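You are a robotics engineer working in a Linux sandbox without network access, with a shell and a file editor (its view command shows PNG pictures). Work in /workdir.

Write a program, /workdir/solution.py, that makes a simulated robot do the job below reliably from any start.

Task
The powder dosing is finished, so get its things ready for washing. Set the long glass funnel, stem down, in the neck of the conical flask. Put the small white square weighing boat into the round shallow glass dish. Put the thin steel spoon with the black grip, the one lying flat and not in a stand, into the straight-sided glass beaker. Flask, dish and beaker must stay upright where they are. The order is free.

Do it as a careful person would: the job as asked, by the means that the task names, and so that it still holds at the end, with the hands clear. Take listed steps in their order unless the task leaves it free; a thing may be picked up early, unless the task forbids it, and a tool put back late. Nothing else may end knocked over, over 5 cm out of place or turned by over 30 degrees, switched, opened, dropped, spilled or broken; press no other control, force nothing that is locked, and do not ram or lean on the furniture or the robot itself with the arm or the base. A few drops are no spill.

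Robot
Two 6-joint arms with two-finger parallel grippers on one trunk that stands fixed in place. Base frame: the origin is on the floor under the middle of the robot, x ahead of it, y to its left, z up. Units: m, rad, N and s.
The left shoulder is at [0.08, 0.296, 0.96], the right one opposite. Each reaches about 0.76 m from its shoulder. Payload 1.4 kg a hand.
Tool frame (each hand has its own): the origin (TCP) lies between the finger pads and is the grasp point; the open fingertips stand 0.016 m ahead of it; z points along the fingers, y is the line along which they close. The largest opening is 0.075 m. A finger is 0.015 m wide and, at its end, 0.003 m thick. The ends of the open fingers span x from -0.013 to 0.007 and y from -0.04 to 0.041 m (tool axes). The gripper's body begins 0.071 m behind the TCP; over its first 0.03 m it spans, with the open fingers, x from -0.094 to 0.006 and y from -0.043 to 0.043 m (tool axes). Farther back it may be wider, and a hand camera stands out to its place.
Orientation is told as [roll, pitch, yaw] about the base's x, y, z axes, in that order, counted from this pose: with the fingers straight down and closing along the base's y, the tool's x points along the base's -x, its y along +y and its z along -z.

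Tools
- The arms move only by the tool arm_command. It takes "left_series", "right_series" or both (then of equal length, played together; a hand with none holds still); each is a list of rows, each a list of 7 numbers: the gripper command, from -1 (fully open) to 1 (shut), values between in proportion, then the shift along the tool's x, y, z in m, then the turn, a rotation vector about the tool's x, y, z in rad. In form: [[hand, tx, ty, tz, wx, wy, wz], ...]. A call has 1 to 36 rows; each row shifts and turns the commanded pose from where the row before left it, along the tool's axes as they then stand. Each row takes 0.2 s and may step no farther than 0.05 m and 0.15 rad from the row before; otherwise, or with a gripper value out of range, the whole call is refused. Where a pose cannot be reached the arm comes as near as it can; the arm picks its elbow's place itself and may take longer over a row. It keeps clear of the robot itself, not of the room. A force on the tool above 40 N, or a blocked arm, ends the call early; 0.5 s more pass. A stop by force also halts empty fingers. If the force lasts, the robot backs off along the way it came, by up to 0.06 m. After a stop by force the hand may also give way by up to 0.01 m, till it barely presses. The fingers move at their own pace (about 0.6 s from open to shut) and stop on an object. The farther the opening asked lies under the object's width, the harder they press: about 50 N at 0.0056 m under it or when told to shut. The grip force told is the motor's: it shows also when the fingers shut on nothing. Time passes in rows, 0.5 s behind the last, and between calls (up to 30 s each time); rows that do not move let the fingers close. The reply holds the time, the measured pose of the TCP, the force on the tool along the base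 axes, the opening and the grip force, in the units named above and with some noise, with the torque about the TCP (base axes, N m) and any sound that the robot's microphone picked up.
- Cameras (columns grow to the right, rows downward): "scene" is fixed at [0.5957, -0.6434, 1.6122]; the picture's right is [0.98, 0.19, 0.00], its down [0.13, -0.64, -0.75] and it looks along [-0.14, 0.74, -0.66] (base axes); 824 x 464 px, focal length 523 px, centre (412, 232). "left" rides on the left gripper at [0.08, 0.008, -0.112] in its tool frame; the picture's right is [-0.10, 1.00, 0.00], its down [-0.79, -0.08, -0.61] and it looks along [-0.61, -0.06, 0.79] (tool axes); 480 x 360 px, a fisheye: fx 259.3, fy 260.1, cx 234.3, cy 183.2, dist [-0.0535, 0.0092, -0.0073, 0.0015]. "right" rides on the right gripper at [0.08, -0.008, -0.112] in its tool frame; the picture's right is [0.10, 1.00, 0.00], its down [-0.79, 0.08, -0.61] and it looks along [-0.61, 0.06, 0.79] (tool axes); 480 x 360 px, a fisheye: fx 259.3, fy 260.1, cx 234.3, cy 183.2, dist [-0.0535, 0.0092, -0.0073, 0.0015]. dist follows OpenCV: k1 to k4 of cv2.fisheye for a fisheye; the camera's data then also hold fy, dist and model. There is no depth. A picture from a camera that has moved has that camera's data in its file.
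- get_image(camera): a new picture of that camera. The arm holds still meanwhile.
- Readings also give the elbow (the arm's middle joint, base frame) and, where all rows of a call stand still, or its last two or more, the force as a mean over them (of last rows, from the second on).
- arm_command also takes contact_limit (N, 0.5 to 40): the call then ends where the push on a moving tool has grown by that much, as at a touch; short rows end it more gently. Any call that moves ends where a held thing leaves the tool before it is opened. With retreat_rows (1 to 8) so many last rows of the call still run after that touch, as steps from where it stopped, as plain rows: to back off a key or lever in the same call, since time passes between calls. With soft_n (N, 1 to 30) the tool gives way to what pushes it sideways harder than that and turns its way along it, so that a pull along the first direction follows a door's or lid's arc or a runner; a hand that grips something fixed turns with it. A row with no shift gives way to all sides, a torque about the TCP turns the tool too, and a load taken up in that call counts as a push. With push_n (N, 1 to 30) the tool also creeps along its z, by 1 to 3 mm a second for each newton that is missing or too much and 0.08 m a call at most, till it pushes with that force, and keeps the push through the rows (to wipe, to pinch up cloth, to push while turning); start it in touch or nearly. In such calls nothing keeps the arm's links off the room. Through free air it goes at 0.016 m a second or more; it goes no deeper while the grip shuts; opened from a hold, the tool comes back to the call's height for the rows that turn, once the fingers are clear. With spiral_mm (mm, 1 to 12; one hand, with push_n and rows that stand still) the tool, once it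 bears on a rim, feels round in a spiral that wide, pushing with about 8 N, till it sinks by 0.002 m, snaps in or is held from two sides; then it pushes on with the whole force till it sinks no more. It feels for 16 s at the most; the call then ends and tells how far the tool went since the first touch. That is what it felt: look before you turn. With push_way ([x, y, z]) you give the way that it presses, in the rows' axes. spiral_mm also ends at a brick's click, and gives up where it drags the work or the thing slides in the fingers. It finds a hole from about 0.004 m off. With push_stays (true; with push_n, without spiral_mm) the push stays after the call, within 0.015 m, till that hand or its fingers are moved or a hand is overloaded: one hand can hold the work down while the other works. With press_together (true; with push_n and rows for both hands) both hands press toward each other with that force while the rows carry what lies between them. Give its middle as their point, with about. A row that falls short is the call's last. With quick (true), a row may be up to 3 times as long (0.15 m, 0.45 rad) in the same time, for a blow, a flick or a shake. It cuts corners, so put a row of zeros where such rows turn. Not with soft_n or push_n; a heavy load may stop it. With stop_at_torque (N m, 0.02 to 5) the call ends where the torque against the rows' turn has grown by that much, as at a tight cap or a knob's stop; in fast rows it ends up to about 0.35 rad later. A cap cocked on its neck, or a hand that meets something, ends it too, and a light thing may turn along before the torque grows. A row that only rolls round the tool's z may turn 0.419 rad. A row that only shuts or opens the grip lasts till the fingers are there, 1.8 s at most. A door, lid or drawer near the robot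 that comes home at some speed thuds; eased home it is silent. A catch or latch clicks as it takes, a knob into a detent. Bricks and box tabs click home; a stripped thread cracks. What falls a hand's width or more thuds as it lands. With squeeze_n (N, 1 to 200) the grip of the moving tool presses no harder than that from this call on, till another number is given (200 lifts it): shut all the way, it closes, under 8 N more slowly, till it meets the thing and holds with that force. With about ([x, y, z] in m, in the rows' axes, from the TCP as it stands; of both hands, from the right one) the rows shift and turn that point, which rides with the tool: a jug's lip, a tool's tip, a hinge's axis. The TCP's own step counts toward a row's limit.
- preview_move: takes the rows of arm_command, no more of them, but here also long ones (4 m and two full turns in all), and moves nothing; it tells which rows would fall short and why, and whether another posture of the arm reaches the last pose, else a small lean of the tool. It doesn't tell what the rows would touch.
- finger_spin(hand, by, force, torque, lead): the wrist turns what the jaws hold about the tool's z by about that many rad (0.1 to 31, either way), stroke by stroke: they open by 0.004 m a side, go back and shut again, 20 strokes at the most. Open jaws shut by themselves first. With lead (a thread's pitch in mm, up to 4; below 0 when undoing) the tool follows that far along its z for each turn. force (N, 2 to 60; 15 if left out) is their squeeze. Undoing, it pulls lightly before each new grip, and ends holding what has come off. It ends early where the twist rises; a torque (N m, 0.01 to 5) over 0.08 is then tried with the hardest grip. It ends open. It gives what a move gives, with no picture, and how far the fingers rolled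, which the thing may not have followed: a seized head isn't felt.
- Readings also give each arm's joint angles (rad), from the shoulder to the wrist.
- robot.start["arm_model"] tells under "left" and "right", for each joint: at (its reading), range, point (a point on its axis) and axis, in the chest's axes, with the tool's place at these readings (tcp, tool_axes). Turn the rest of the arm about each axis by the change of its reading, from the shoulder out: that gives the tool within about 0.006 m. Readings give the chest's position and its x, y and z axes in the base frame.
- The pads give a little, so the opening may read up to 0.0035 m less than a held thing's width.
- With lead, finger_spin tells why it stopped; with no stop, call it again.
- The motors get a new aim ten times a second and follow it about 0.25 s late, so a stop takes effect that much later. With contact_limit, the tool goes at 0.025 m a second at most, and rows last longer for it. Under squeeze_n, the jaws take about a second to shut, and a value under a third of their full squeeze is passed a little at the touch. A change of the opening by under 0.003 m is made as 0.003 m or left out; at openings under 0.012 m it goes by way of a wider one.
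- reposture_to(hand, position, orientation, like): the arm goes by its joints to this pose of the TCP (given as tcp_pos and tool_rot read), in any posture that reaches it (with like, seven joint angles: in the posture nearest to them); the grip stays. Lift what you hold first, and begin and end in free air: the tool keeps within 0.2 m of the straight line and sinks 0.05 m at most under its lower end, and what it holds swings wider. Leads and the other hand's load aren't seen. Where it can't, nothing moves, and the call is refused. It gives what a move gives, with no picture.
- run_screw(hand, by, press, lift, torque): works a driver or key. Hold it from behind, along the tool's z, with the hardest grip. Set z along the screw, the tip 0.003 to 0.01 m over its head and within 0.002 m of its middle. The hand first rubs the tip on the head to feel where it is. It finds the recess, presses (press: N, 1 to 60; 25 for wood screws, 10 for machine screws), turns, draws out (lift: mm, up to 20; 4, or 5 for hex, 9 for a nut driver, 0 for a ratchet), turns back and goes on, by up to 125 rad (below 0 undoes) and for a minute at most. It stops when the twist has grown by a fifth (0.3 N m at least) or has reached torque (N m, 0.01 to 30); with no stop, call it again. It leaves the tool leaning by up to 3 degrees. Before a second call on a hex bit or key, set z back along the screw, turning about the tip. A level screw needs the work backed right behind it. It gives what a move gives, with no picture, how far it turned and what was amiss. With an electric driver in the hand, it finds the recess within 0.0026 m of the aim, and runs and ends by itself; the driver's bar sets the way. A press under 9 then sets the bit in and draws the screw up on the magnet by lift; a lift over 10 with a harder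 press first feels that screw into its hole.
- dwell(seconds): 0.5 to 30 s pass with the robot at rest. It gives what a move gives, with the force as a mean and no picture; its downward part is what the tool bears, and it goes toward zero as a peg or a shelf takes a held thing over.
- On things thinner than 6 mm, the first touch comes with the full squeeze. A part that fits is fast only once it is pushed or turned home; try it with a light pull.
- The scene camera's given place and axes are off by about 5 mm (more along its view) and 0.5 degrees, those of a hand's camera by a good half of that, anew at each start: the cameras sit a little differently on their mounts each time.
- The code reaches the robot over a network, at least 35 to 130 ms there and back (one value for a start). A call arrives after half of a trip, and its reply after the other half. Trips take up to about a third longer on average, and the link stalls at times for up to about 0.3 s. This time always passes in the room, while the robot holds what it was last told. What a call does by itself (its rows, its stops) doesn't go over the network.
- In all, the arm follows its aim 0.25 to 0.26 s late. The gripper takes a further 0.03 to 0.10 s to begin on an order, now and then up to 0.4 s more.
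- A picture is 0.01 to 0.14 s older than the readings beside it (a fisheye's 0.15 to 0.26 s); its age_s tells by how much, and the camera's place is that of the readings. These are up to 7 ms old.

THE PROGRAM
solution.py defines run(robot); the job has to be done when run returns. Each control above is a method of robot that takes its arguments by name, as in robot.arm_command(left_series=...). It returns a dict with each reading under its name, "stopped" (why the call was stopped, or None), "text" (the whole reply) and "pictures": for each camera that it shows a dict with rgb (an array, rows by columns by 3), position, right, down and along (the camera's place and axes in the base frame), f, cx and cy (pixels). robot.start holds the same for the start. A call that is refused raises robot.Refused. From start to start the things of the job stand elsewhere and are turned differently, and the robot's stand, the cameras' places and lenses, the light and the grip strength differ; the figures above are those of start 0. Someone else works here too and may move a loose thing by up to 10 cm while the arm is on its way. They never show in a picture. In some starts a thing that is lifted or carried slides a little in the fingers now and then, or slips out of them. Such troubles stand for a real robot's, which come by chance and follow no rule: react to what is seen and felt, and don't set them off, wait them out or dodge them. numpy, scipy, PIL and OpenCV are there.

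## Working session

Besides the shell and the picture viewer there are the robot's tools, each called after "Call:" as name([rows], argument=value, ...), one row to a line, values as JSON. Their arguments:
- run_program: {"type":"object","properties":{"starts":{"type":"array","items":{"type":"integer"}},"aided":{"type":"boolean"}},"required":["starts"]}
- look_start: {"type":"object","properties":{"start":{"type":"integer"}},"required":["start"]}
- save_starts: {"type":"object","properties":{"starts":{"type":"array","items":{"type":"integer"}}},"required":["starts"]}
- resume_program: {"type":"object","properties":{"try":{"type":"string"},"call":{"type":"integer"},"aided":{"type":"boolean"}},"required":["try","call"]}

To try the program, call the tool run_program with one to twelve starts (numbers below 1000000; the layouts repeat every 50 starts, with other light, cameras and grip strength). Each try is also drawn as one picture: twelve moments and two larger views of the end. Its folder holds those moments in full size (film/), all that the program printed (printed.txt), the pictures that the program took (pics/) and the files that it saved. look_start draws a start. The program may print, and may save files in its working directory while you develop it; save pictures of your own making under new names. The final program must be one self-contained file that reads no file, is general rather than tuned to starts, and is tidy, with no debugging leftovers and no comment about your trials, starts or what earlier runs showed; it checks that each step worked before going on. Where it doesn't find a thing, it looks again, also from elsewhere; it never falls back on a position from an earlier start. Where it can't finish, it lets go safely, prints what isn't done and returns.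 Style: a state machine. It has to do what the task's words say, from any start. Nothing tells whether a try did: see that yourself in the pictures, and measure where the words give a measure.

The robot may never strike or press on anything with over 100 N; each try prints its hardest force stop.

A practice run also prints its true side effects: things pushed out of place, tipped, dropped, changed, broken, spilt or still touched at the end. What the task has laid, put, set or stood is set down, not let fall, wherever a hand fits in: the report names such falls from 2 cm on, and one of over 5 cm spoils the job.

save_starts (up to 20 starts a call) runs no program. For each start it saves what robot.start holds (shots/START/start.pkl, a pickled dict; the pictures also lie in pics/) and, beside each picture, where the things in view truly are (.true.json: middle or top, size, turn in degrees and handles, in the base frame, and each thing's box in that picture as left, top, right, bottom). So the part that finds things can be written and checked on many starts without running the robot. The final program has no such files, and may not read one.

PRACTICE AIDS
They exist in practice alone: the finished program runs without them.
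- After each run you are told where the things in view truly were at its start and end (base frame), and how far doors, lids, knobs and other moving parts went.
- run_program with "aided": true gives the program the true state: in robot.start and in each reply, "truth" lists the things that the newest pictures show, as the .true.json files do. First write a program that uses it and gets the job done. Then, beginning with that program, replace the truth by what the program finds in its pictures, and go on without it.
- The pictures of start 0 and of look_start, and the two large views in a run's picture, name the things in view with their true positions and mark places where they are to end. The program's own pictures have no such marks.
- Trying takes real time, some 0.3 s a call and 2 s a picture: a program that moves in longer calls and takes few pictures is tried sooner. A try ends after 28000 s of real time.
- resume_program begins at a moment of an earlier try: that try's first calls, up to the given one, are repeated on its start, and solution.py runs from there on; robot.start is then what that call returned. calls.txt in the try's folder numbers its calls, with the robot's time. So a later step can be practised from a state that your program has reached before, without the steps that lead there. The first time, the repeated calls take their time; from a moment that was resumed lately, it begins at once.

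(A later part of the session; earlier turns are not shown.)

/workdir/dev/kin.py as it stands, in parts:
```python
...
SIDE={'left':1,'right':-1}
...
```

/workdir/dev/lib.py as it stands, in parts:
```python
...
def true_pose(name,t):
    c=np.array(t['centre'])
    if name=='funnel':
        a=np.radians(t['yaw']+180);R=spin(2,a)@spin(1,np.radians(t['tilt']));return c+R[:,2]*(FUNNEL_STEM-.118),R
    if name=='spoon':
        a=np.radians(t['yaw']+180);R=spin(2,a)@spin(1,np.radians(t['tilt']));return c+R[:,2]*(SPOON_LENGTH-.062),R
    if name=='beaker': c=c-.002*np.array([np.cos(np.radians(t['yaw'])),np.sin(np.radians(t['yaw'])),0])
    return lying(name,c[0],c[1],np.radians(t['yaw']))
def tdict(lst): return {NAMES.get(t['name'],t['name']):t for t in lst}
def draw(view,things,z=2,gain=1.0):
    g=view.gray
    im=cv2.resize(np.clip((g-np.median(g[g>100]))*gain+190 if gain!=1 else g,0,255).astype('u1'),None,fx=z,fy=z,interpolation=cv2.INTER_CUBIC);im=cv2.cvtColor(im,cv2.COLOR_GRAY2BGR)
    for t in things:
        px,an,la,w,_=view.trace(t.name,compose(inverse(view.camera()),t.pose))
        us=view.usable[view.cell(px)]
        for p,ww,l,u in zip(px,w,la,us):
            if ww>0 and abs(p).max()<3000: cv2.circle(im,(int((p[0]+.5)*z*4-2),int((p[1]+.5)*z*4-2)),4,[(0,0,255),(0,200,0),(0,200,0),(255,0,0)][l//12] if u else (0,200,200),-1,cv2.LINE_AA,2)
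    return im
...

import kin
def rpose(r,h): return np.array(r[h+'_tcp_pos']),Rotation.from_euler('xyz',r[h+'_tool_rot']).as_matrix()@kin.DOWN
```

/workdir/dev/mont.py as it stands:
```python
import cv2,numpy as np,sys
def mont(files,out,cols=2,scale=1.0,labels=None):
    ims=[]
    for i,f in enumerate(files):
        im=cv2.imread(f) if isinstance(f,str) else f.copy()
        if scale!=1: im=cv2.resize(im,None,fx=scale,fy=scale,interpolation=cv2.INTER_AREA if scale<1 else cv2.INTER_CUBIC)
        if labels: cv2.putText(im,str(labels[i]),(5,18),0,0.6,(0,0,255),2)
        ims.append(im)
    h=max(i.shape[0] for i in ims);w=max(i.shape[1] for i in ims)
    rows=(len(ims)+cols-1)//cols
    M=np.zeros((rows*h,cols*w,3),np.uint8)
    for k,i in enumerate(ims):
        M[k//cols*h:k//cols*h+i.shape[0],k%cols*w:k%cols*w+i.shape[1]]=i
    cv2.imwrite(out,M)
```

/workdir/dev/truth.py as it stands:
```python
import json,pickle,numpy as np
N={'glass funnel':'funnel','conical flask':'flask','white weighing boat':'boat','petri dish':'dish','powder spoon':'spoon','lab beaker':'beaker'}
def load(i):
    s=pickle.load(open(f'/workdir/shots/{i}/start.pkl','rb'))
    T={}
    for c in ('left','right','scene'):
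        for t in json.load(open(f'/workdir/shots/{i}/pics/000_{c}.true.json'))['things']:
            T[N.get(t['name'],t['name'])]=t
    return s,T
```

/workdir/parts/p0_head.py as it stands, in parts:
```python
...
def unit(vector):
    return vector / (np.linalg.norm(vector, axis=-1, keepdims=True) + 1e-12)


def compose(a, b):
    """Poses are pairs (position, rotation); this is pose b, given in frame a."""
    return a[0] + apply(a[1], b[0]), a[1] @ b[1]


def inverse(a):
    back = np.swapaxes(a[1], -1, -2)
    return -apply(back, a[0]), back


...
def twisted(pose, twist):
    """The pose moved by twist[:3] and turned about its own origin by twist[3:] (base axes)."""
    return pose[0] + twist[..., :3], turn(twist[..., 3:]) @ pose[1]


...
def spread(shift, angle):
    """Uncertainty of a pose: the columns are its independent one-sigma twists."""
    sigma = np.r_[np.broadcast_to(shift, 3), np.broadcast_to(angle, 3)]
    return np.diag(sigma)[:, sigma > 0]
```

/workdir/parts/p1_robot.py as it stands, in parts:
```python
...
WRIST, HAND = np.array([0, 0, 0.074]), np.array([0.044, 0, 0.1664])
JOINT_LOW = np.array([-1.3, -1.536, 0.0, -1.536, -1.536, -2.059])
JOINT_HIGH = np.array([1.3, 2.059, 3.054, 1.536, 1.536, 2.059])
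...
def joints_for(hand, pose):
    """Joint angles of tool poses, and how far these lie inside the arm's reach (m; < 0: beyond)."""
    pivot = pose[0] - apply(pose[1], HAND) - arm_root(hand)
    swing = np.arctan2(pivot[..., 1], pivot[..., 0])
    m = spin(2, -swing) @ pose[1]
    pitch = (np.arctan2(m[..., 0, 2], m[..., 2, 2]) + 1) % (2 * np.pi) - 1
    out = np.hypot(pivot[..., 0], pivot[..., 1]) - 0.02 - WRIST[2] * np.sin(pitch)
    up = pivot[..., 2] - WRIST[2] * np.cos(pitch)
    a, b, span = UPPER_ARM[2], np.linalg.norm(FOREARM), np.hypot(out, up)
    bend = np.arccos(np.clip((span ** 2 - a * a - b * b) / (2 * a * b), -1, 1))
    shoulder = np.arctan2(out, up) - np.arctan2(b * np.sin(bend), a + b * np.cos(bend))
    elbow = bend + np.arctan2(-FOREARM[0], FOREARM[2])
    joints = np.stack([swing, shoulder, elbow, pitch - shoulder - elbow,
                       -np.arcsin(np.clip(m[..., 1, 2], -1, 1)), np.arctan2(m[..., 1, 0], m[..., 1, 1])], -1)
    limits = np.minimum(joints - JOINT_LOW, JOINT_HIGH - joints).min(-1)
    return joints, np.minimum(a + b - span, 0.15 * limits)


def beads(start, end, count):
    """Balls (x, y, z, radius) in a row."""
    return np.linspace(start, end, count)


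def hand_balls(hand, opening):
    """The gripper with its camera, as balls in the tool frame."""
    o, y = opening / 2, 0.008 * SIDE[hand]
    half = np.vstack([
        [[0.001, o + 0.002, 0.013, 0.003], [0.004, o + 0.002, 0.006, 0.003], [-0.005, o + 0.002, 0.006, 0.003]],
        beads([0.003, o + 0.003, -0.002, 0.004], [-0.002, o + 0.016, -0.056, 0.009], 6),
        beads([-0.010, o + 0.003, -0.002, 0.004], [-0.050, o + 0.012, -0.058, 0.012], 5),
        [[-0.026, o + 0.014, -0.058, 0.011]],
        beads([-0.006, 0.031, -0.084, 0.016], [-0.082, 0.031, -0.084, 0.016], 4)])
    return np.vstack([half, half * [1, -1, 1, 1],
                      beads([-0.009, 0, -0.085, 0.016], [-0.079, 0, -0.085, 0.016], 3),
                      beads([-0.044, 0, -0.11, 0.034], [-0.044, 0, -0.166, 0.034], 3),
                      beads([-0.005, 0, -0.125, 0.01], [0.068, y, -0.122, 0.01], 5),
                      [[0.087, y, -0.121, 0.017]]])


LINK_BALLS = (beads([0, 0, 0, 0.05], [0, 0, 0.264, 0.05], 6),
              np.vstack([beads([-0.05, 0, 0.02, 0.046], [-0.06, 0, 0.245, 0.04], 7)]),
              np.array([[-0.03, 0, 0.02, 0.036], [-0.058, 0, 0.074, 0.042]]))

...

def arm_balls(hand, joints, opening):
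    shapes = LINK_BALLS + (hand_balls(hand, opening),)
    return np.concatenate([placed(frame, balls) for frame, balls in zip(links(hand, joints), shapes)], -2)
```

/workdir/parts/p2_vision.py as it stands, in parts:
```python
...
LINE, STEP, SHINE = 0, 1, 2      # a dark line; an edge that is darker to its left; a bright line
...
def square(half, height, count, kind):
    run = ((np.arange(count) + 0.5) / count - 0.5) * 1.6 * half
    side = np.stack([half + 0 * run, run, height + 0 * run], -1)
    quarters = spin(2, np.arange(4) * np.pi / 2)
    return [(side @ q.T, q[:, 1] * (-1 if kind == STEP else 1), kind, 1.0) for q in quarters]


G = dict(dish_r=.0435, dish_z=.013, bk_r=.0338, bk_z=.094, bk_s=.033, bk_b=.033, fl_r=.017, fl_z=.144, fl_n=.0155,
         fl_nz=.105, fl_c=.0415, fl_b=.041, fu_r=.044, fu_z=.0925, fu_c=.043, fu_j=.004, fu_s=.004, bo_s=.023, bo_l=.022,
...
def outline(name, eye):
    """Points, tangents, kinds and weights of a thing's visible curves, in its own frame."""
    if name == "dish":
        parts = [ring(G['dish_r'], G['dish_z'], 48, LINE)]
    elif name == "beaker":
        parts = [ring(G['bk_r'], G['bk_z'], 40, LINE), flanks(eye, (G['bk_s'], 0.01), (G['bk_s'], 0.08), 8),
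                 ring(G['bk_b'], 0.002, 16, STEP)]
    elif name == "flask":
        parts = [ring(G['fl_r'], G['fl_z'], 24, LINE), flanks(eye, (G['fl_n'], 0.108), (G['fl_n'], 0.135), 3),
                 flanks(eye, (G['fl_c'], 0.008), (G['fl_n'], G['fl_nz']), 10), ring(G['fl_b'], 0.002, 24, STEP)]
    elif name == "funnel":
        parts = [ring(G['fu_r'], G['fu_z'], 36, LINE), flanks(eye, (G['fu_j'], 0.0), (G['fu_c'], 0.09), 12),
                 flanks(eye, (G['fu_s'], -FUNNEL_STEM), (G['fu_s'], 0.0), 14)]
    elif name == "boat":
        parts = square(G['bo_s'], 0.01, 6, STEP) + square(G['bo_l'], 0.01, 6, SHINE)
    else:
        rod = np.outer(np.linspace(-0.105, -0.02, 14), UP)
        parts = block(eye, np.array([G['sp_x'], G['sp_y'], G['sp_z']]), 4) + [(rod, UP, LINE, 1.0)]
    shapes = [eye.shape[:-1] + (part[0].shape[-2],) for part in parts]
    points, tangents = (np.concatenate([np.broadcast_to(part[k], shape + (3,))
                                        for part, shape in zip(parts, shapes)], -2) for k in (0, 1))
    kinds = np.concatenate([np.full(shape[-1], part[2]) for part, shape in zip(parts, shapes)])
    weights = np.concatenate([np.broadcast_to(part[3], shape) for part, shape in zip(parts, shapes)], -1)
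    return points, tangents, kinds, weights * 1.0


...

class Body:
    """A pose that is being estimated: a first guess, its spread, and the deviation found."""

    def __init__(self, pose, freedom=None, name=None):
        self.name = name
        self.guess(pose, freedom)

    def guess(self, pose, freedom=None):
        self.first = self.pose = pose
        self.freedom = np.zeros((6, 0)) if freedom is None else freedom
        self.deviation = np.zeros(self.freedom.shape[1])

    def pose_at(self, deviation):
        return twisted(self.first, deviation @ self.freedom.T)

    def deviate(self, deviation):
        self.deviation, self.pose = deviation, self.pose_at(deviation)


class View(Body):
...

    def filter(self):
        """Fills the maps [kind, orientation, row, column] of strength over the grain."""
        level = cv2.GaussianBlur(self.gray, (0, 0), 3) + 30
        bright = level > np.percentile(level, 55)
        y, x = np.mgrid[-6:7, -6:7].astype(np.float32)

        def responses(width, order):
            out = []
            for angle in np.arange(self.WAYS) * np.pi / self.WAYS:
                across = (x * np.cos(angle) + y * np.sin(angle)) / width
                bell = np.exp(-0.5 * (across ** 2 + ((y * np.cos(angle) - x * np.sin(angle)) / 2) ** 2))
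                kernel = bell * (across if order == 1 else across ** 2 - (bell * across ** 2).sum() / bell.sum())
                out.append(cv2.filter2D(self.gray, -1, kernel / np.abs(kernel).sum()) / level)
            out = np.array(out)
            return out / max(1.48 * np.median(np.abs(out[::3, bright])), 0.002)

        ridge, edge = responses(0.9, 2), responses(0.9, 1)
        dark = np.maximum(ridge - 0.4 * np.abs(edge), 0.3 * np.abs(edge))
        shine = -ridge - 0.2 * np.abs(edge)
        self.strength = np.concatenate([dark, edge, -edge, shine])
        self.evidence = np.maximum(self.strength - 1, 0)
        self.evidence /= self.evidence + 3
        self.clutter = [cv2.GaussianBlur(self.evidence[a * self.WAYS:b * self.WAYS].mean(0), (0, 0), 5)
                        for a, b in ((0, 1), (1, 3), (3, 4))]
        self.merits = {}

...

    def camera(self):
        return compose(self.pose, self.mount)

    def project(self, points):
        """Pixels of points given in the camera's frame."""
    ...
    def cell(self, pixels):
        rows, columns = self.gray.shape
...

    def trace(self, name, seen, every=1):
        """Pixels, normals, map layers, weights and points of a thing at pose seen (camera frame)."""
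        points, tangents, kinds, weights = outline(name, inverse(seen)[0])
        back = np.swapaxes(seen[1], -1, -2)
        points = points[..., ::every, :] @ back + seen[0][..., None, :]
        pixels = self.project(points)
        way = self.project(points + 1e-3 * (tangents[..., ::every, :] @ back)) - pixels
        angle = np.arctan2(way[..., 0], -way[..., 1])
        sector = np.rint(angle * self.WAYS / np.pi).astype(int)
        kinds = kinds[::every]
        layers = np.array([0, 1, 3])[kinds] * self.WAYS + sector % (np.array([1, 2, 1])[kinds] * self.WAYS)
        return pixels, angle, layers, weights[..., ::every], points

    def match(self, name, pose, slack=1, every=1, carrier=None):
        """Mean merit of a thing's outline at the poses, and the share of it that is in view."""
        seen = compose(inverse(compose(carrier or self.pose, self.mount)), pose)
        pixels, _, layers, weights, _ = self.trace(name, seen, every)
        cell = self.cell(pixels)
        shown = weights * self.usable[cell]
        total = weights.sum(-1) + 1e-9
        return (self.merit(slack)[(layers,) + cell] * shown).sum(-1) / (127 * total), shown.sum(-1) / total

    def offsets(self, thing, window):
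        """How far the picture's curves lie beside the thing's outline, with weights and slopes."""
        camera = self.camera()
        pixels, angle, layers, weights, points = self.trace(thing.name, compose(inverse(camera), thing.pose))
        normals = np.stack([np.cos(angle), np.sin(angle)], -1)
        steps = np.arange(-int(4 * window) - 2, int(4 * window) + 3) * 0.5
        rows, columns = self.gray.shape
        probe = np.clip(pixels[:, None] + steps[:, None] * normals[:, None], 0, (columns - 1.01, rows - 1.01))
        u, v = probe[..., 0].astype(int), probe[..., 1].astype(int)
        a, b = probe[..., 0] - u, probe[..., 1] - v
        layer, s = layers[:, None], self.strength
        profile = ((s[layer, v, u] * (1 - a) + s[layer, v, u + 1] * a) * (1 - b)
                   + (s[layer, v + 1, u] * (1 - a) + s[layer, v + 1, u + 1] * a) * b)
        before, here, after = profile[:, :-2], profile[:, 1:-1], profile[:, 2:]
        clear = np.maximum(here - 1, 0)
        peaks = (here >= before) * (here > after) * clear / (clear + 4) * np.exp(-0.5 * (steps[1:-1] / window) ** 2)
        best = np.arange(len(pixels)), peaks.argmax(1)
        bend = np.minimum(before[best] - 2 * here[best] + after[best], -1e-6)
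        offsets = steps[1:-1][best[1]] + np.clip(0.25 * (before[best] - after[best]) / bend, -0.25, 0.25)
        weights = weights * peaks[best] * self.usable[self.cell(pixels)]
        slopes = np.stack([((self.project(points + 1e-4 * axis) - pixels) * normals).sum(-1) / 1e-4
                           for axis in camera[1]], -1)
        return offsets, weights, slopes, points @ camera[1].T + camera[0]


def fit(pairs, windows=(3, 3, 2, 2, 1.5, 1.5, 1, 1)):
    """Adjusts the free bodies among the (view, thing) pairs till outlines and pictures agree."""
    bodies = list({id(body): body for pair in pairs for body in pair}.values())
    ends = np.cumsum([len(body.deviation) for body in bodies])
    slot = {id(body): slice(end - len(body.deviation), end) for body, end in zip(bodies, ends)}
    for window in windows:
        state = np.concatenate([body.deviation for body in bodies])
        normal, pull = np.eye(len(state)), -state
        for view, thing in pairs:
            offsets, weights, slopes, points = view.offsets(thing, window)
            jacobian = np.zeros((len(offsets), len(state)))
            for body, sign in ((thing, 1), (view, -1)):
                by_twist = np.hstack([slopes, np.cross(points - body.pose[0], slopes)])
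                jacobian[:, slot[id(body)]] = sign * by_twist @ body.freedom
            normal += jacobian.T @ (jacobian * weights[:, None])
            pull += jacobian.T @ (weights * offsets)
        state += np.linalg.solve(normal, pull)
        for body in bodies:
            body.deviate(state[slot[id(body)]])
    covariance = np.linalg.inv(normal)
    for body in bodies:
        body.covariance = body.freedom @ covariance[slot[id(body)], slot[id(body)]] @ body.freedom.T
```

View /workdir/dev/z.png

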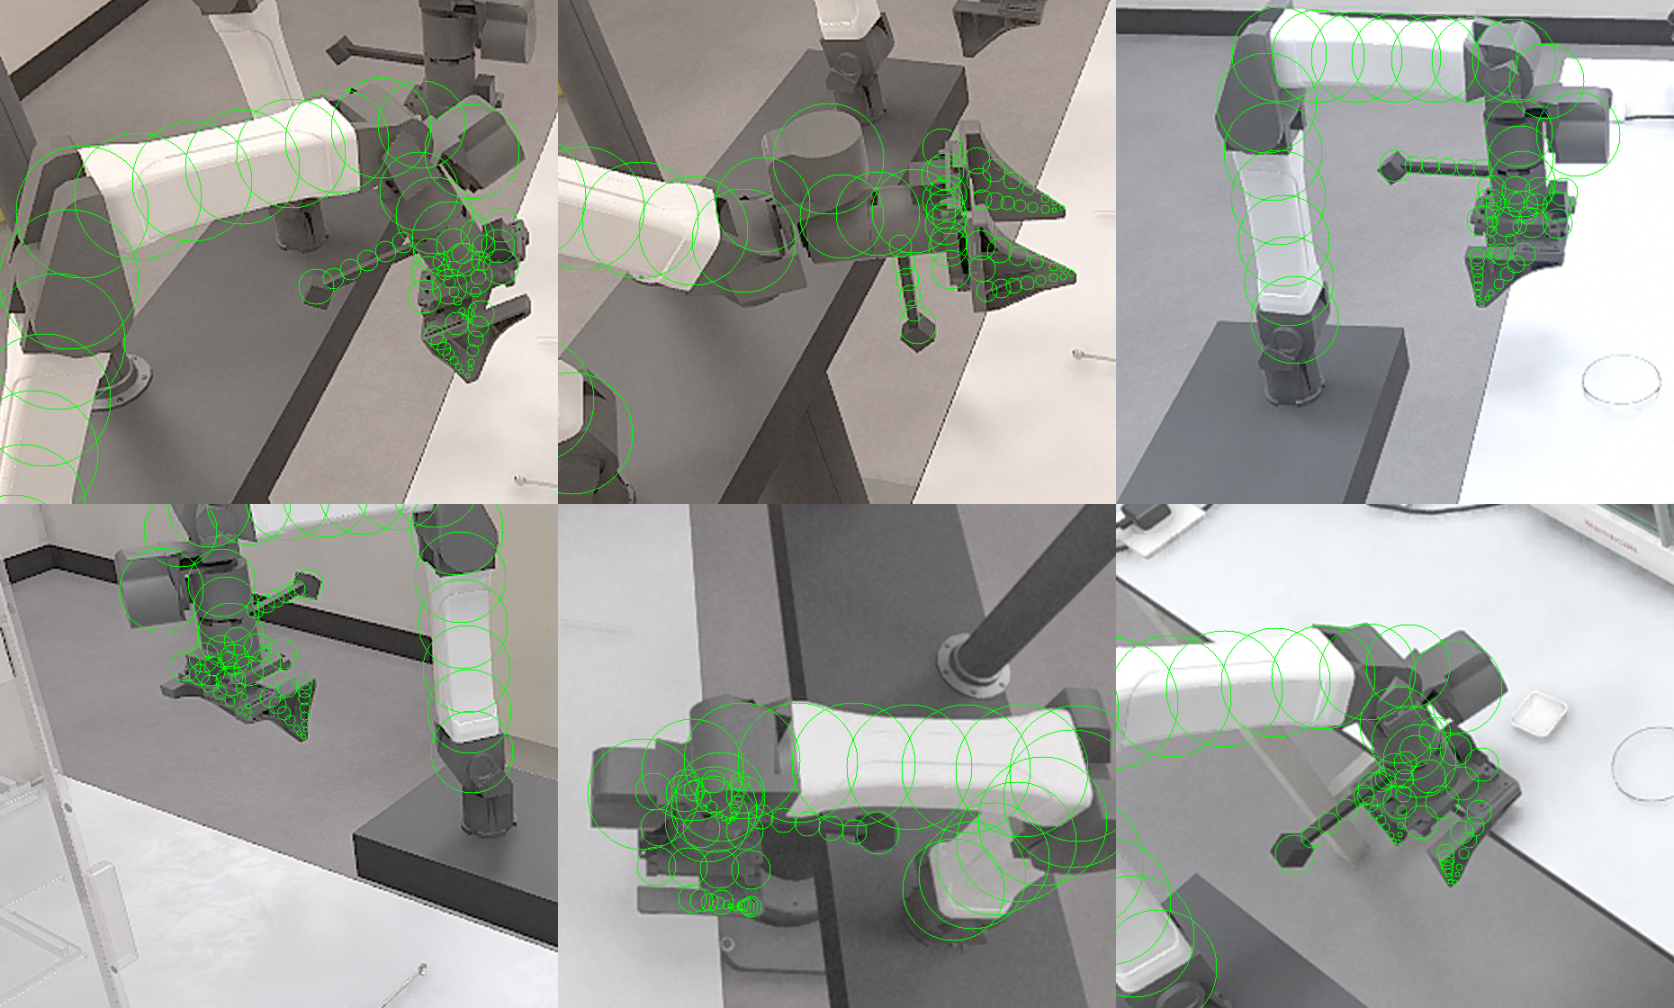

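```bash
cd /workdir/parts; python3 - <<'E'
s=open('p1_robot.py').read()
s=s.replace("        [[-0.026, o + 0.014, -0.058, 0.011]],\n","        beads([-0.002, o + 0.016, -0.062, 0.011], [-0.083, o + 0.016, -0.062, 0.011], 6),\n")
s=s.replace("np.array([[-0.03, 0, 0.02, 0.036], [-0.058, 0, 0.074, 0.042]]))","np.array([[-0.025, 0, 0.02, 0.034], [0.022, 0, 0.04, 0.032], [-0.06, 0, 0.074, 0.044]]))")
s=s.replace("np.vstack([beads([-0.05, 0, 0.02, 0.046], [-0.06, 0, 0.245, 0.04], 7)]),","beads([-0.05, 0, 0.02, 0.046], [-0.06, 0, 0.245, 0.04], 7),")
s=s.replace("JOINT_LOW = np.array([-1.3, -1.536, 0.0,","JOINT_LOW = np.array([-1.3, -1.536, 0.33,")
s=s.replace('''    limits = np.minimum(joints - JOINT_LOW, JOINT_HIGH - joints).min(-1)
    return joints, np.minimum(a + b - span, 0.15 * limits)''','''    return joints, a + b - span''')
s=s[:s.index('def arm_balls')]
open('p1_robot.py','w').write(s)

s=open('p2_vision.py').read()
a=s.index('class Body:');b=s.index('    def filter(self):')
s=s[:a]+'''class Belief:
    """All unknowns as one Gaussian; each is a deviation in units of its first spread."""

    def __init__(self):
        self.mean, self.covariance = np.zeros(0), np.zeros((0, 0))

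    def claim(self, count):
        slots = np.arange(count) + len(self.mean)
        self.mean, self.covariance = np.pad(self.mean, (0, count)), np.pad(self.covariance, (0, count))
        self.forget(slots)
        return slots

    def forget(self, slots):
        self.mean[slots] = self.covariance[slots] = self.covariance[:, slots] = 0
        self.covariance[slots, slots] = 1

    def loosen(self, slots, by):
        self.covariance[slots, slots] += np.square(by)

    def draws(self, slots, count, rng):
        """Random whole states in which these slots vary, and how many sigmas squared they lie off."""
        unit_draws = rng.normal(size=(count, len(slots)))
        root = np.linalg.cholesky(self.covariance[np.ix_(slots, slots)] + 1e-12 * np.eye(len(slots)))
        states = np.tile(self.mean, (count, 1))
        states[:, slots] += unit_draws @ root.T
        return states

    def fit(self, pairs, start=None, windows=(3, 2.5, 2, 1.5, 1.5, 1), keep=False):
        """The state in which outlines and pictures of the (view, thing) pairs agree best, and
        how unlikely it was beforehand. With keep, the belief takes it in."""
        bodies = list({id(body): body for pair in pairs for body in pair}.values())
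        slots = np.unique(np.concatenate([body.slots for body in bodies]))
        before = np.linalg.inv(self.covariance[np.ix_(slots, slots)])
        state = (self.mean if start is None else start).copy()
        nudges = np.zeros((len(slots) + 1, len(state)))
        nudges[1 + np.arange(len(slots)), slots] = 1e-4
        for window in windows:
            poses, twists = {}, {}
            for body in bodies:
                p, r = body.pose_at(state + nudges)
                change = r[1:] @ r[0].T
                poses[id(body)] = p[0], r[0]
                twists[id(body)] = np.c_[p[1:] - p[0], change[:, 2, 1], change[:, 0, 2], change[:, 1, 0]].T / 1e-4
            normal, pull = before.copy(), before @ (self.mean - state)[slots]
            for view, thing in pairs:
                offsets, weights, slopes, points = view.offsets(thing.name, poses[id(thing)], poses[id(view)], window)
                jacobian = sum(sign * np.hstack([slopes, np.cross(points - poses[id(body)][0], slopes)])
                               @ twists[id(body)] for body, sign in ((thing, 1), (view, -1)))
                normal += jacobian.T @ (jacobian * weights[:, None])
                pull += jacobian.T @ (weights * offsets)
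            state[slots] += np.linalg.solve(normal, pull)
        step = (state - self.mean)[slots]
        if keep:
            gain = self.covariance[:, slots] @ before
            self.mean = self.mean + gain @ step
            self.covariance -= gain @ (self.covariance[np.ix_(slots, slots)] - np.linalg.inv(normal)) @ gain.T
            self.covariance = (self.covariance + self.covariance.T) / 2
        return state, step @ before @ step


class Body:
    """Something with an uncertain pose: pose_at(states) depends on these slots of the state."""

    def __init__(self, name, slots, pose_at):
        self.name, self.slots, self.pose_at = name, slots, pose_at


def camera_pose(picture):
    axes = np.array([picture["right"], picture["down"], picture["along"]], float).T
    return np.array(picture["position"], float), Rotation.from_matrix(axes).as_matrix()


class View(Body):
    """A picture with its line and edge maps; its pose is that of the camera."""

    WAYS = 12                                                       # orientations per half turn

    def __init__(self, picture, camera):
        super().__init__(camera.name, camera.slots, camera.pose_at)
        self.focal = np.array([picture["f"], picture.get("fy", picture["f"])])
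        self.centre = np.array([picture["cx"], picture["cy"]]) - 0.5
        self.fisheye = picture["dist"] if picture.get("model") == "fisheye" else None
        self.gray = np.asarray(picture["rgb"], np.float32).mean(2)
        self.usable = np.zeros(self.gray.shape, np.uint8)
        self.usable[3:-3, 3:-3] = 1
        if self.fisheye is not None:
            y, x = np.indices(self.gray.shape)
            rim = (cv2.blur(self.gray, (3, 3)) < 12) & (np.hypot(x - self.centre[0], y - self.centre[1]) > 220)
            self.usable[cv2.dilate(rim.astype(np.uint8), np.ones((11, 11))) > 0] = 0
        self.filter()

'''+s[b:]
s=s.replace('''    def camera(self):
        return compose(self.pose, self.mount)

''','')
s=s.replace('''        self.clutter = [cv2.GaussianBlur(self.evidence[a * self.WAYS:b * self.WAYS].mean(0), (0, 0), 5)
                        for a, b in ((0, 1), (1, 3), (3, 4))]
''','')
s=s.replace('''    def match(self, name, pose, slack=1, every=1, carrier=None):''','''    def match(self, name, pose, camera, slack=1, every=1):''')
s=s.replace('''        seen = compose(inverse(compose(carrier or self.pose, self.mount)), pose)
        pixels, _, layers, weights, _ = self.trace(name, seen, every)''','''        pixels, _, layers, weights, _ = self.trace(name, compose(inverse(camera), pose), every)''')
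s=s.replace("def offsets(self, thing, window):","def offsets(self, name, pose, camera, window):")
s=s.replace('''        camera = self.camera()
        pixels, angle, layers, weights, points = self.trace(thing.name, compose(inverse(camera), thing.pose))''','''        pixels, angle, layers, weights, points = self.trace(name, compose(inverse(camera), pose))''')
s=s[:s.index('def fit(pairs')]
s=s.replace('''    def trace(self, name''','''    def hide(self, balls, camera, margin):
        """Marks what lies behind (or around) these balls as not usable."""
        centres = (balls[:, :3] - camera[0]) @ camera[1]
        distance = np.linalg.norm(centres, axis=1)
        ahead = (centres[:, 2] > 0.3 * distance) & (distance > 0.03)
        radii = (balls[:, 3] + margin) / distance * self.focal[0]
        if self.fisheye is None:
            radii *= (distance / np.maximum(centres[:, 2], 1e-3)) ** 1.5
        for pixel, radius in zip(self.project(centres[ahead]), radii[ahead]):
            cv2.circle(self.usable, (int(pixel[0]), int(pixel[1])), int(radius + 2), 0, -1)

    def hide_hull(self, points, camera):
        inside = (points - camera[0]) @ camera[1]
        if inside[:, 2].min() > 0.01:
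            hull = cv2.convexHull(self.project(inside).astype(np.int32))
            cv2.fillConvexPoly(self.usable, hull, 0)
            cv2.polylines(self.usable, [hull], True, 0, 5)

    def trace(self, name''')
s=s.replace('''    else:
        rod = np''','''    elif name == "gripper":
        parts = gripper_edges()
    else:
        rod = np''')
s=s.replace('''G = dict(''','''FINGER_EDGE = np.array([[-0.043, 0.0375, -0.0405], [-0.013, 0.0375, 0.0], [-0.003, 0.0375, 0.014],
                        [0.006, 0.041, 0.014], [0.006, 0.0415, 0.0], [0.006, 0.044, -0.015],
                        [0.006, 0.061, -0.053], [0.006, 0.061, -0.062]])


def gripper_edges():
    """The silhouette of the open fingers as their own camera sees it."""
    parts = []
    for side, a, b in zip((1,) * 7 + (-1,) * 7, np.tile(FINGER_EDGE[:-1], (2, 1)), np.tile(FINGER_EDGE[1:], (2, 1))):
        count = int(np.linalg.norm(b - a) / 0.004) + 1
        points = (a + np.outer((np.arange(count) + 0.5) / count, b - a)) * [1, side, 1]
        parts.append((points, -side * unit(b - a) * [1, side, 1], STEP, 1.0))
    return parts


G = dict(''')
open('p2_vision.py','w').write(s)
E
cd ../dev; python3 - <<'E'
s=open('lib.py').read()
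a=s.index('def draw(');b=s.index('import kin')
s=s[:a]+'''def draw(view,things,state,z=2,gain=1.0):
    g=view.gray
    im=cv2.resize(np.clip((g-np.median(g[g>100]))*gain+190 if gain!=1 else g,0,255).astype('u1'),None,fx=z,fy=z,interpolation=cv2.INTER_CUBIC);im=cv2.cvtColor(im,cv2.COLOR_GRAY2BGR)
    im[...,0]=np.where(cv2.resize(view.usable,None,fx=z,fy=z,interpolation=cv2.INTER_NEAREST)>0,im[...,0],np.minimum(im[...,0].astype(int)+60,255))
    for t in things:
        px,an,la,w,_=view.trace(t.name,compose(inverse(view.pose_at(state)),t.pose_at(state)))
        us=view.usable[view.cell(px)]
        for p,ww,l,u in zip(px,w,la,us):
            if ww>0 and abs(p).max()<3000: cv2.circle(im,(int((p[0]+.5)*z*4-2),int((p[1]+.5)*z*4-2)),4,[(0,0,255),(0,200,0),(0,200,0),(255,0,0)][l//12] if u else (0,200,200),-1,cv2.LINE_AA,2)
    return im
def free_body(B,name,pose,L):
    sl=B.claim(L.shape[1]);return Body(name,sl,lambda x:twisted(pose,x[...,sl]@L.T))
def search(B,slots,pairs,n=3000,rng=np.random.default_rng(0),keep=False):
    best=None
    X=B.draws(slots,n,rng)
    sc=sum(v.match(t.name,t.pose_at(X),v.pose_at(X),2,2)[0] for v,t in pairs)-.003*(X[:,slots]**2).sum(1)
    for k in np.argsort(-sc)[:5]:
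        x,c=B.fit(pairs,X[k]);s=sum(v.match(t.name,t.pose_at(x),v.pose_at(x))[0] for v,t in pairs)
        if best is None or s>best[0]: best=s,x
    return best
'''+s[b:]
open('lib.py','w').write(s)
E
cat > t7.py <<'E'
from lib import *
R=[];D=[];ims=[]
for i in range(0,40):
    s,T=load(i)
    for h in SIDE:
        B=Belief();mount=compose(inverse(rpose(s,h)),camera_pose(s['pictures'][h]))
        v=View(s['pictures'][h],free_body(B,h,mount,spread(.003,.3*DEG)));g=free_body(B,'gripper',(np.zeros(3),np.eye(3)),spread([1e-5,0,0],0))
        sc,x=search(B,v.slots,[(v,g)],1000)
        o,w,_,P=v.offsets('gripper',g.pose_at(x),v.pose_at(x),3);R.append((o,w));D.append(np.r_[sc,x[v.slots]*np.r_[3,3,3,.3,.3,.3]])
        if i in(0,1): ims.append(draw(v,[g],x)[220:,:])
D=np.array(D);print(D[0::2].mean(0),D[1::2].mean(0),D.std(0),D[:,0].min(),sep='\n')
R=np.array(R)
for k in (0,1): print(((R[k::2,0]*R[k::2,1]).sum(0)/(R[k::2,1].sum(0)+1e-9)).round(1).reshape(2,-1))
print(R[:,1].mean(0).round(1).reshape(2,-1))
mont(ims,'z.png',scale=.8)
E
python3 t7.py
```

```text
[ 0.6086  0.1843  0.0744 -3.1579  0.0832 -0.2501  0.0573]
[ 0.5706  0.6829 -0.0215 -3.4271 -0.1431 -0.225  -0.0447]
[0.055  2.1681 1.839  3.4614 0.1828 0.0703 0.0957]
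0.4657571873229124
[[-0.8 -1.1 -0.7 -0.5 -0.3 -0.5 -0.3 -0.2  0.   0.2  0.4  0.5  0.4  0.3  0.2  0.1 -0.1 -0.7 -0.4  1.5  1.3 -1.9 -1.3 -0.6  0.1  0.6  0.7  0.8  0.9  0.6  0.3  0.2  0.1
   0.  -0.1 -0.2 -0.3 -0.4 -0.5 -0.8 -0.7 -0.3 -0.4]
 [-0.4 -0.3 -0.1  0.  -0.1 -0.1  0.1  0.2  0.3  0.4  0.5  0.6  0.5  0.3  0.1 -0.1 -0.4 -1.3 -1.2  0.6  0.8 -1.7 -1.1 -0.5  0.1  0.5  0.6  0.7  0.8  0.5  0.3  0.2  0.1
   0.  -0.1 -0.2 -0.3 -0.4 -0.6 -0.6  0.   1.7  2. ]]
[[-0.4 -0.1  0.2  0.2  0.2  0.1  0.2  0.3  0.4  0.5  0.6  0.6  0.6  0.4  0.2 -0.  -0.3 -1.2 -1.2  0.3  0.2 -0.7 -0.9 -0.4  0.1  0.5  0.6  0.7  0.8  0.6  0.3  0.2  0.1
   0.1 -0.1 -0.1 -0.2 -0.4 -0.4 -0.5  0.2  1.7  2.1]
 [-0.9 -1.  -0.7 -0.5 -0.5 -0.4 -0.3 -0.2  0.1  0.2  0.4  0.6  0.5  0.4  0.3  0.2 -0.  -0.6 -0.4  0.9  0.2 -1.  -1.  -0.7  0.1  0.4  0.5  0.6  0.8  0.5  0.4  0.2  0.2
   0.1  0.1 -0.  -0.1 -0.3 -0.5 -0.9 -0.8 -0.6 -0.6]]
[[0.8 0.8 0.6 0.6 0.7 0.9 0.9 0.9 0.9 0.9 0.9 0.9 0.9 0.9 0.9 0.9 0.9 0.9 0.9 0.8 0.6 0.6 0.8 0.8 0.9 0.9 0.9 0.9 0.9 0.9 0.9 0.9 0.9 0.9 0.9 0.9 0.9 0.9 0.9 0.9 0.8
  0.7 0.6]
 [0.7 0.7 0.6 0.6 0.7 0.9 0.9 0.9 0.9 0.9 0.9 0.9 0.9 0.9 0.9 0.9 0.9 0.9 0.8 0.8 0.6 0.6 0.7 0.8 0.9 0.9 0.9 0.9 0.9 0.9 0.9 0.9 0.8 0.9 0.9 0.9 0.9 0.9 0.9 0.8 0.8
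  0.7 0.6]]
```

View /workdir/dev/z.png

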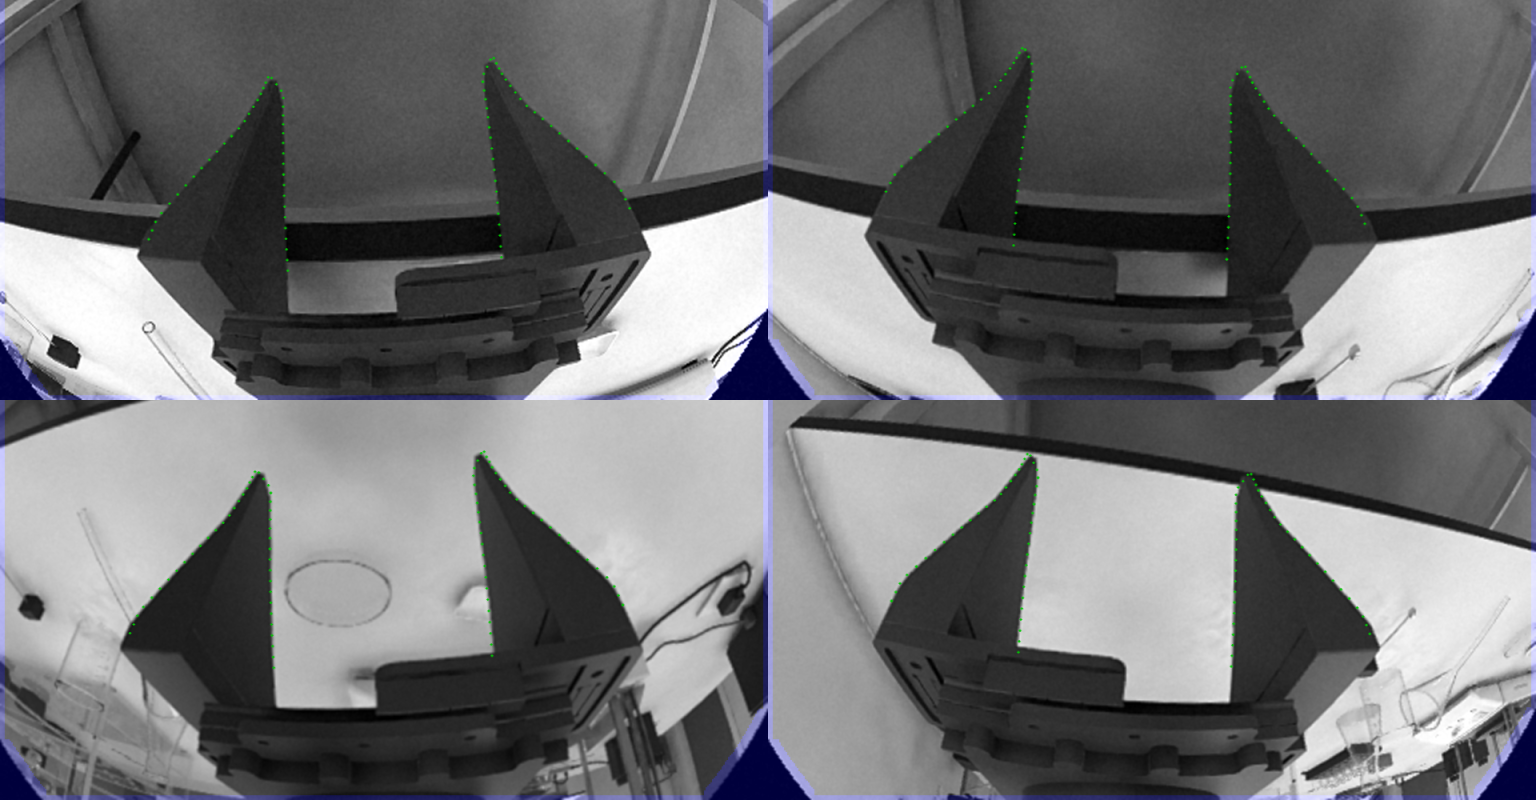

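```bash
cd /workdir/dev; cat > t8.py <<'E'
import lib
from lib import *
V=[]
for i in range(0,40):
    s,T=load(i)
    for h in SIDE:
        B=Belief();mount=compose(inverse(rpose(s,h)),camera_pose(s['pictures'][h]))
        v=View(s['pictures'][h],free_body(B,h,mount,spread(.003,.3*DEG)));g=free_body(B,'gripper',(np.zeros(3),np.eye(3)),spread([1e-5,0,0],0))
        sc,x=search(B,v.slots,[(v,g)],600);v.merits={};v.evidence=None;v.strength=v.strength.astype('f2')
        V.append([B,v,g,x])
F=np.array([[-0.043, 0.0375, -0.0405], [-0.024,.0375,-.0155],[-0.013, 0.0375, 0.0], [-0.003, 0.0375, 0.013],
                        [0.006, 0.041, 0.013], [0.006, 0.0415, 0.0], [0.006, 0.044, -0.015],[.006,.0525,-.034],
                        [0.006, 0.061, -0.053], [0.006, 0.061, -0.062]])+[0,0,.003]
def edges():
    parts=[]
    for side in (1,-1):
        for k,(a,b) in enumerate(zip(F[:-1],F[1:])):
            n=[6,4,3,2,3,3,4,4,2][k]
            parts.append(((a + np.outer((np.arange(n) + 0.5) / n, b - a)) * [1, side, 1], -side * unit(b - a) * [1, side, 1], STEP, 1.0))
    return parts
lib.gripper_edges=edges
free=[(0,0),(1,0),(2,0),(3,0),(3,2),(4,2),(4,1),(5,1),(6,1),(7,1),(8,1),(9,1),(8,2)]
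for it in range(6):
    A=np.eye(len(free))/.002**2;b=np.zeros(len(free));X=[]
    for e in V:
        B,v,g,x=e;x,_=B.fit([(v,g)],x,(2,2,1.5));e[3]=x;X.append(x[v.slots]*np.r_[3,3,3,.3,.3,.3])
    m=np.mean(X,0)
    for e in V:
        B,v,g,x=e;x=x.copy();x[v.slots]-=m/np.r_[3,3,3,.3,.3,.3]
        o,w,S,P=v.offsets('gripper',g.pose_at(x),v.pose_at(x),3);J=[]
        for f in free:
            F[f]+=1e-4;P2=outline('gripper',np.zeros(3))[0];F[f]-=1e-4;J.append(((P2-P)*S).sum(1)/1e-4)
        J=np.array(J).T;A+=J.T@(J*w[:,None]);b+=J.T@(w*o)
    d=np.linalg.solve(A,b)
    for f,dd in zip(free,d): F[f]+=dd
    print(m.round(2),np.std(X,0).round(2))
print(F.round(4).tolist())
E
python3 t8.py
cat > t9.py <<'E'
import lib
from lib import *
G=lib.G;V=[]
cal=pickle.load(open('scenecal.pkl','rb'));err={(r[0],r[2]):r for r in pickle.load(open('armerr.pkl','rb'))}
def add(pic,cam,T,hand):
    B=Belief();v=View(pic,free_body(B,'c',cam,spread(.003,.3*DEG)));v.evidence=None;v.strength=v.strength.astype('f2')
    if hand: v.usable[140:]*=cv2.erode((v.gray>95).astype('u1'),np.ones((7,7)))[140:]
    V.append([B,v,[free_body(B,n,true_pose(n,T[n]),spread([.0004,.0004,0],[0,0,.4*DEG])) for n in NAMES.values()],None,hand])
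for i in range(0,40,2):
    s,T=load(i);add(s['pictures']['scene'],cal[i],T,0)
for i in (0,7,8):
    L=pickle.load(open(f'../runs/004_start{i}/log.pkl','rb'));_,T=load(i)
    for k,x in enumerate(L):
        if (i,k) in err and err[i,k][3]>1.9:
            h=x['cam'];add(x['pictures'][h],compose(err[i,k][6],compose(inverse(err[i,k][5]),camera_pose(x['pictures'][h]))),T,1)
keys=list(G)
for it in range(5):
    A=np.array([np.eye(len(keys))/.001**2]*2);b=np.zeros((2,len(keys)))
    for e in V:
        B,v,th,x,hand=e;x,_=B.fit([(v,t) for t in th],x,(2,1.5,1.5));e[3]=x
        for t in th:
            p,c=t.pose_at(x),v.pose_at(x);o,w,S,P=v.offsets(t.name,p,c,1.5);eye=compose(inverse(p),c)[0];P0=outline(t.name,eye)[0];J=[]
            for f in keys:
                G[f]+=1e-4;J.append((((outline(t.name,eye)[0]-P0)@p[1].T)*S).sum(1)/1e-4);G[f]-=1e-4
            J=np.array(J).T;A[hand]+=J.T@(J*w[:,None]);b[hand]+=J.T@(w*o)
    d=np.linalg.solve(A.sum(0),b.sum(0))
    for f,dd in zip(keys,d): G[f]+=dd
print({k:round(float(v),4) for k,v in G.items()})
for hh in (0,1): print((np.linalg.solve(A[hh],b[hh])*1000).round(1))
E
python3 t9.py
```

```text
[ 0.48  0.04 -0.9  -0.02 -0.17  0.01] [2.18 1.85 3.44 0.18 0.07 0.1 ]
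[-0.02  0.03 -0.12 -0.03  0.04  0.01] [2.18 1.85 3.44 0.18 0.09 0.11]
[-0.03  0.03 -0.03 -0.03  0.02  0.01] [2.18 1.84 3.45 0.19 0.08 0.1 ]
[-0.04  0.03  0.04 -0.03  0.02  0.01] [2.18 1.84 3.45 0.18 0.09 0.1 ]
[-0.02  0.03  0.02 -0.03  0.01  0.01] [2.18 1.84 3.44 0.18 0.09 0.11]
[-0.03  0.03  0.06 -0.03  0.01  0.01] [2.18 1.84 3.44 0.18 0.09 0.11]
[[-0.042, 0.0375, -0.0375], [-0.0254, 0.0375, -0.0125], [-0.0154, 0.0375, 0.003], [-0.0039, 0.0375, 0.0146], [0.006, 0.039, 0.0184], [0.006, 0.042, 0.003], [0.006, 0.0446, -0.012], [0.006, 0.0526, -0.031], [0.006, 0.0608, -0.0507], [0.006, 0.0613, -0.059]]
{'dish_r': 0.043, 'dish_z': 0.0128, 'bk_r': 0.0345, 'bk_z': 0.0951, 'bk_s': 0.0323, 'bk_b': 0.0346, 'fl_r': 0.017, 'fl_z': 0.1434, 'fl_n': 0.0151, 'fl_nz': 0.1069, 'fl_c': 0.0384, 'fl_b': 0.0416, 'fu_r': 0.0442, 'fu_z': 0.0932, 'fu_c': 0.0407, 'fu_j': 0.0045, 'fu_s': 0.0039, 'bo_s': 0.0236, 'bo_l': 0.0218, 'sp_x': 0.0119, 'sp_y': 0.0154, 'sp_z': 0.011}
[-0.  -0.  -0.2  0.1 -0.3 -0.5 -0.2  0.3 -0.2  0.5 -0.  -0.3 -0.6  0.3 -0.1  0.2 -0.2  0.  -0.   0.1 -0.2  0.1]
[ 0.  -0.   0.2  0.1  0.2  0.7  0.4 -0.1  0.1 -0.  -0.   0.3  0.1 -0.1 -0.  -0.1  0.1 -0.   0.   0.1  0.1 -0.1]
```

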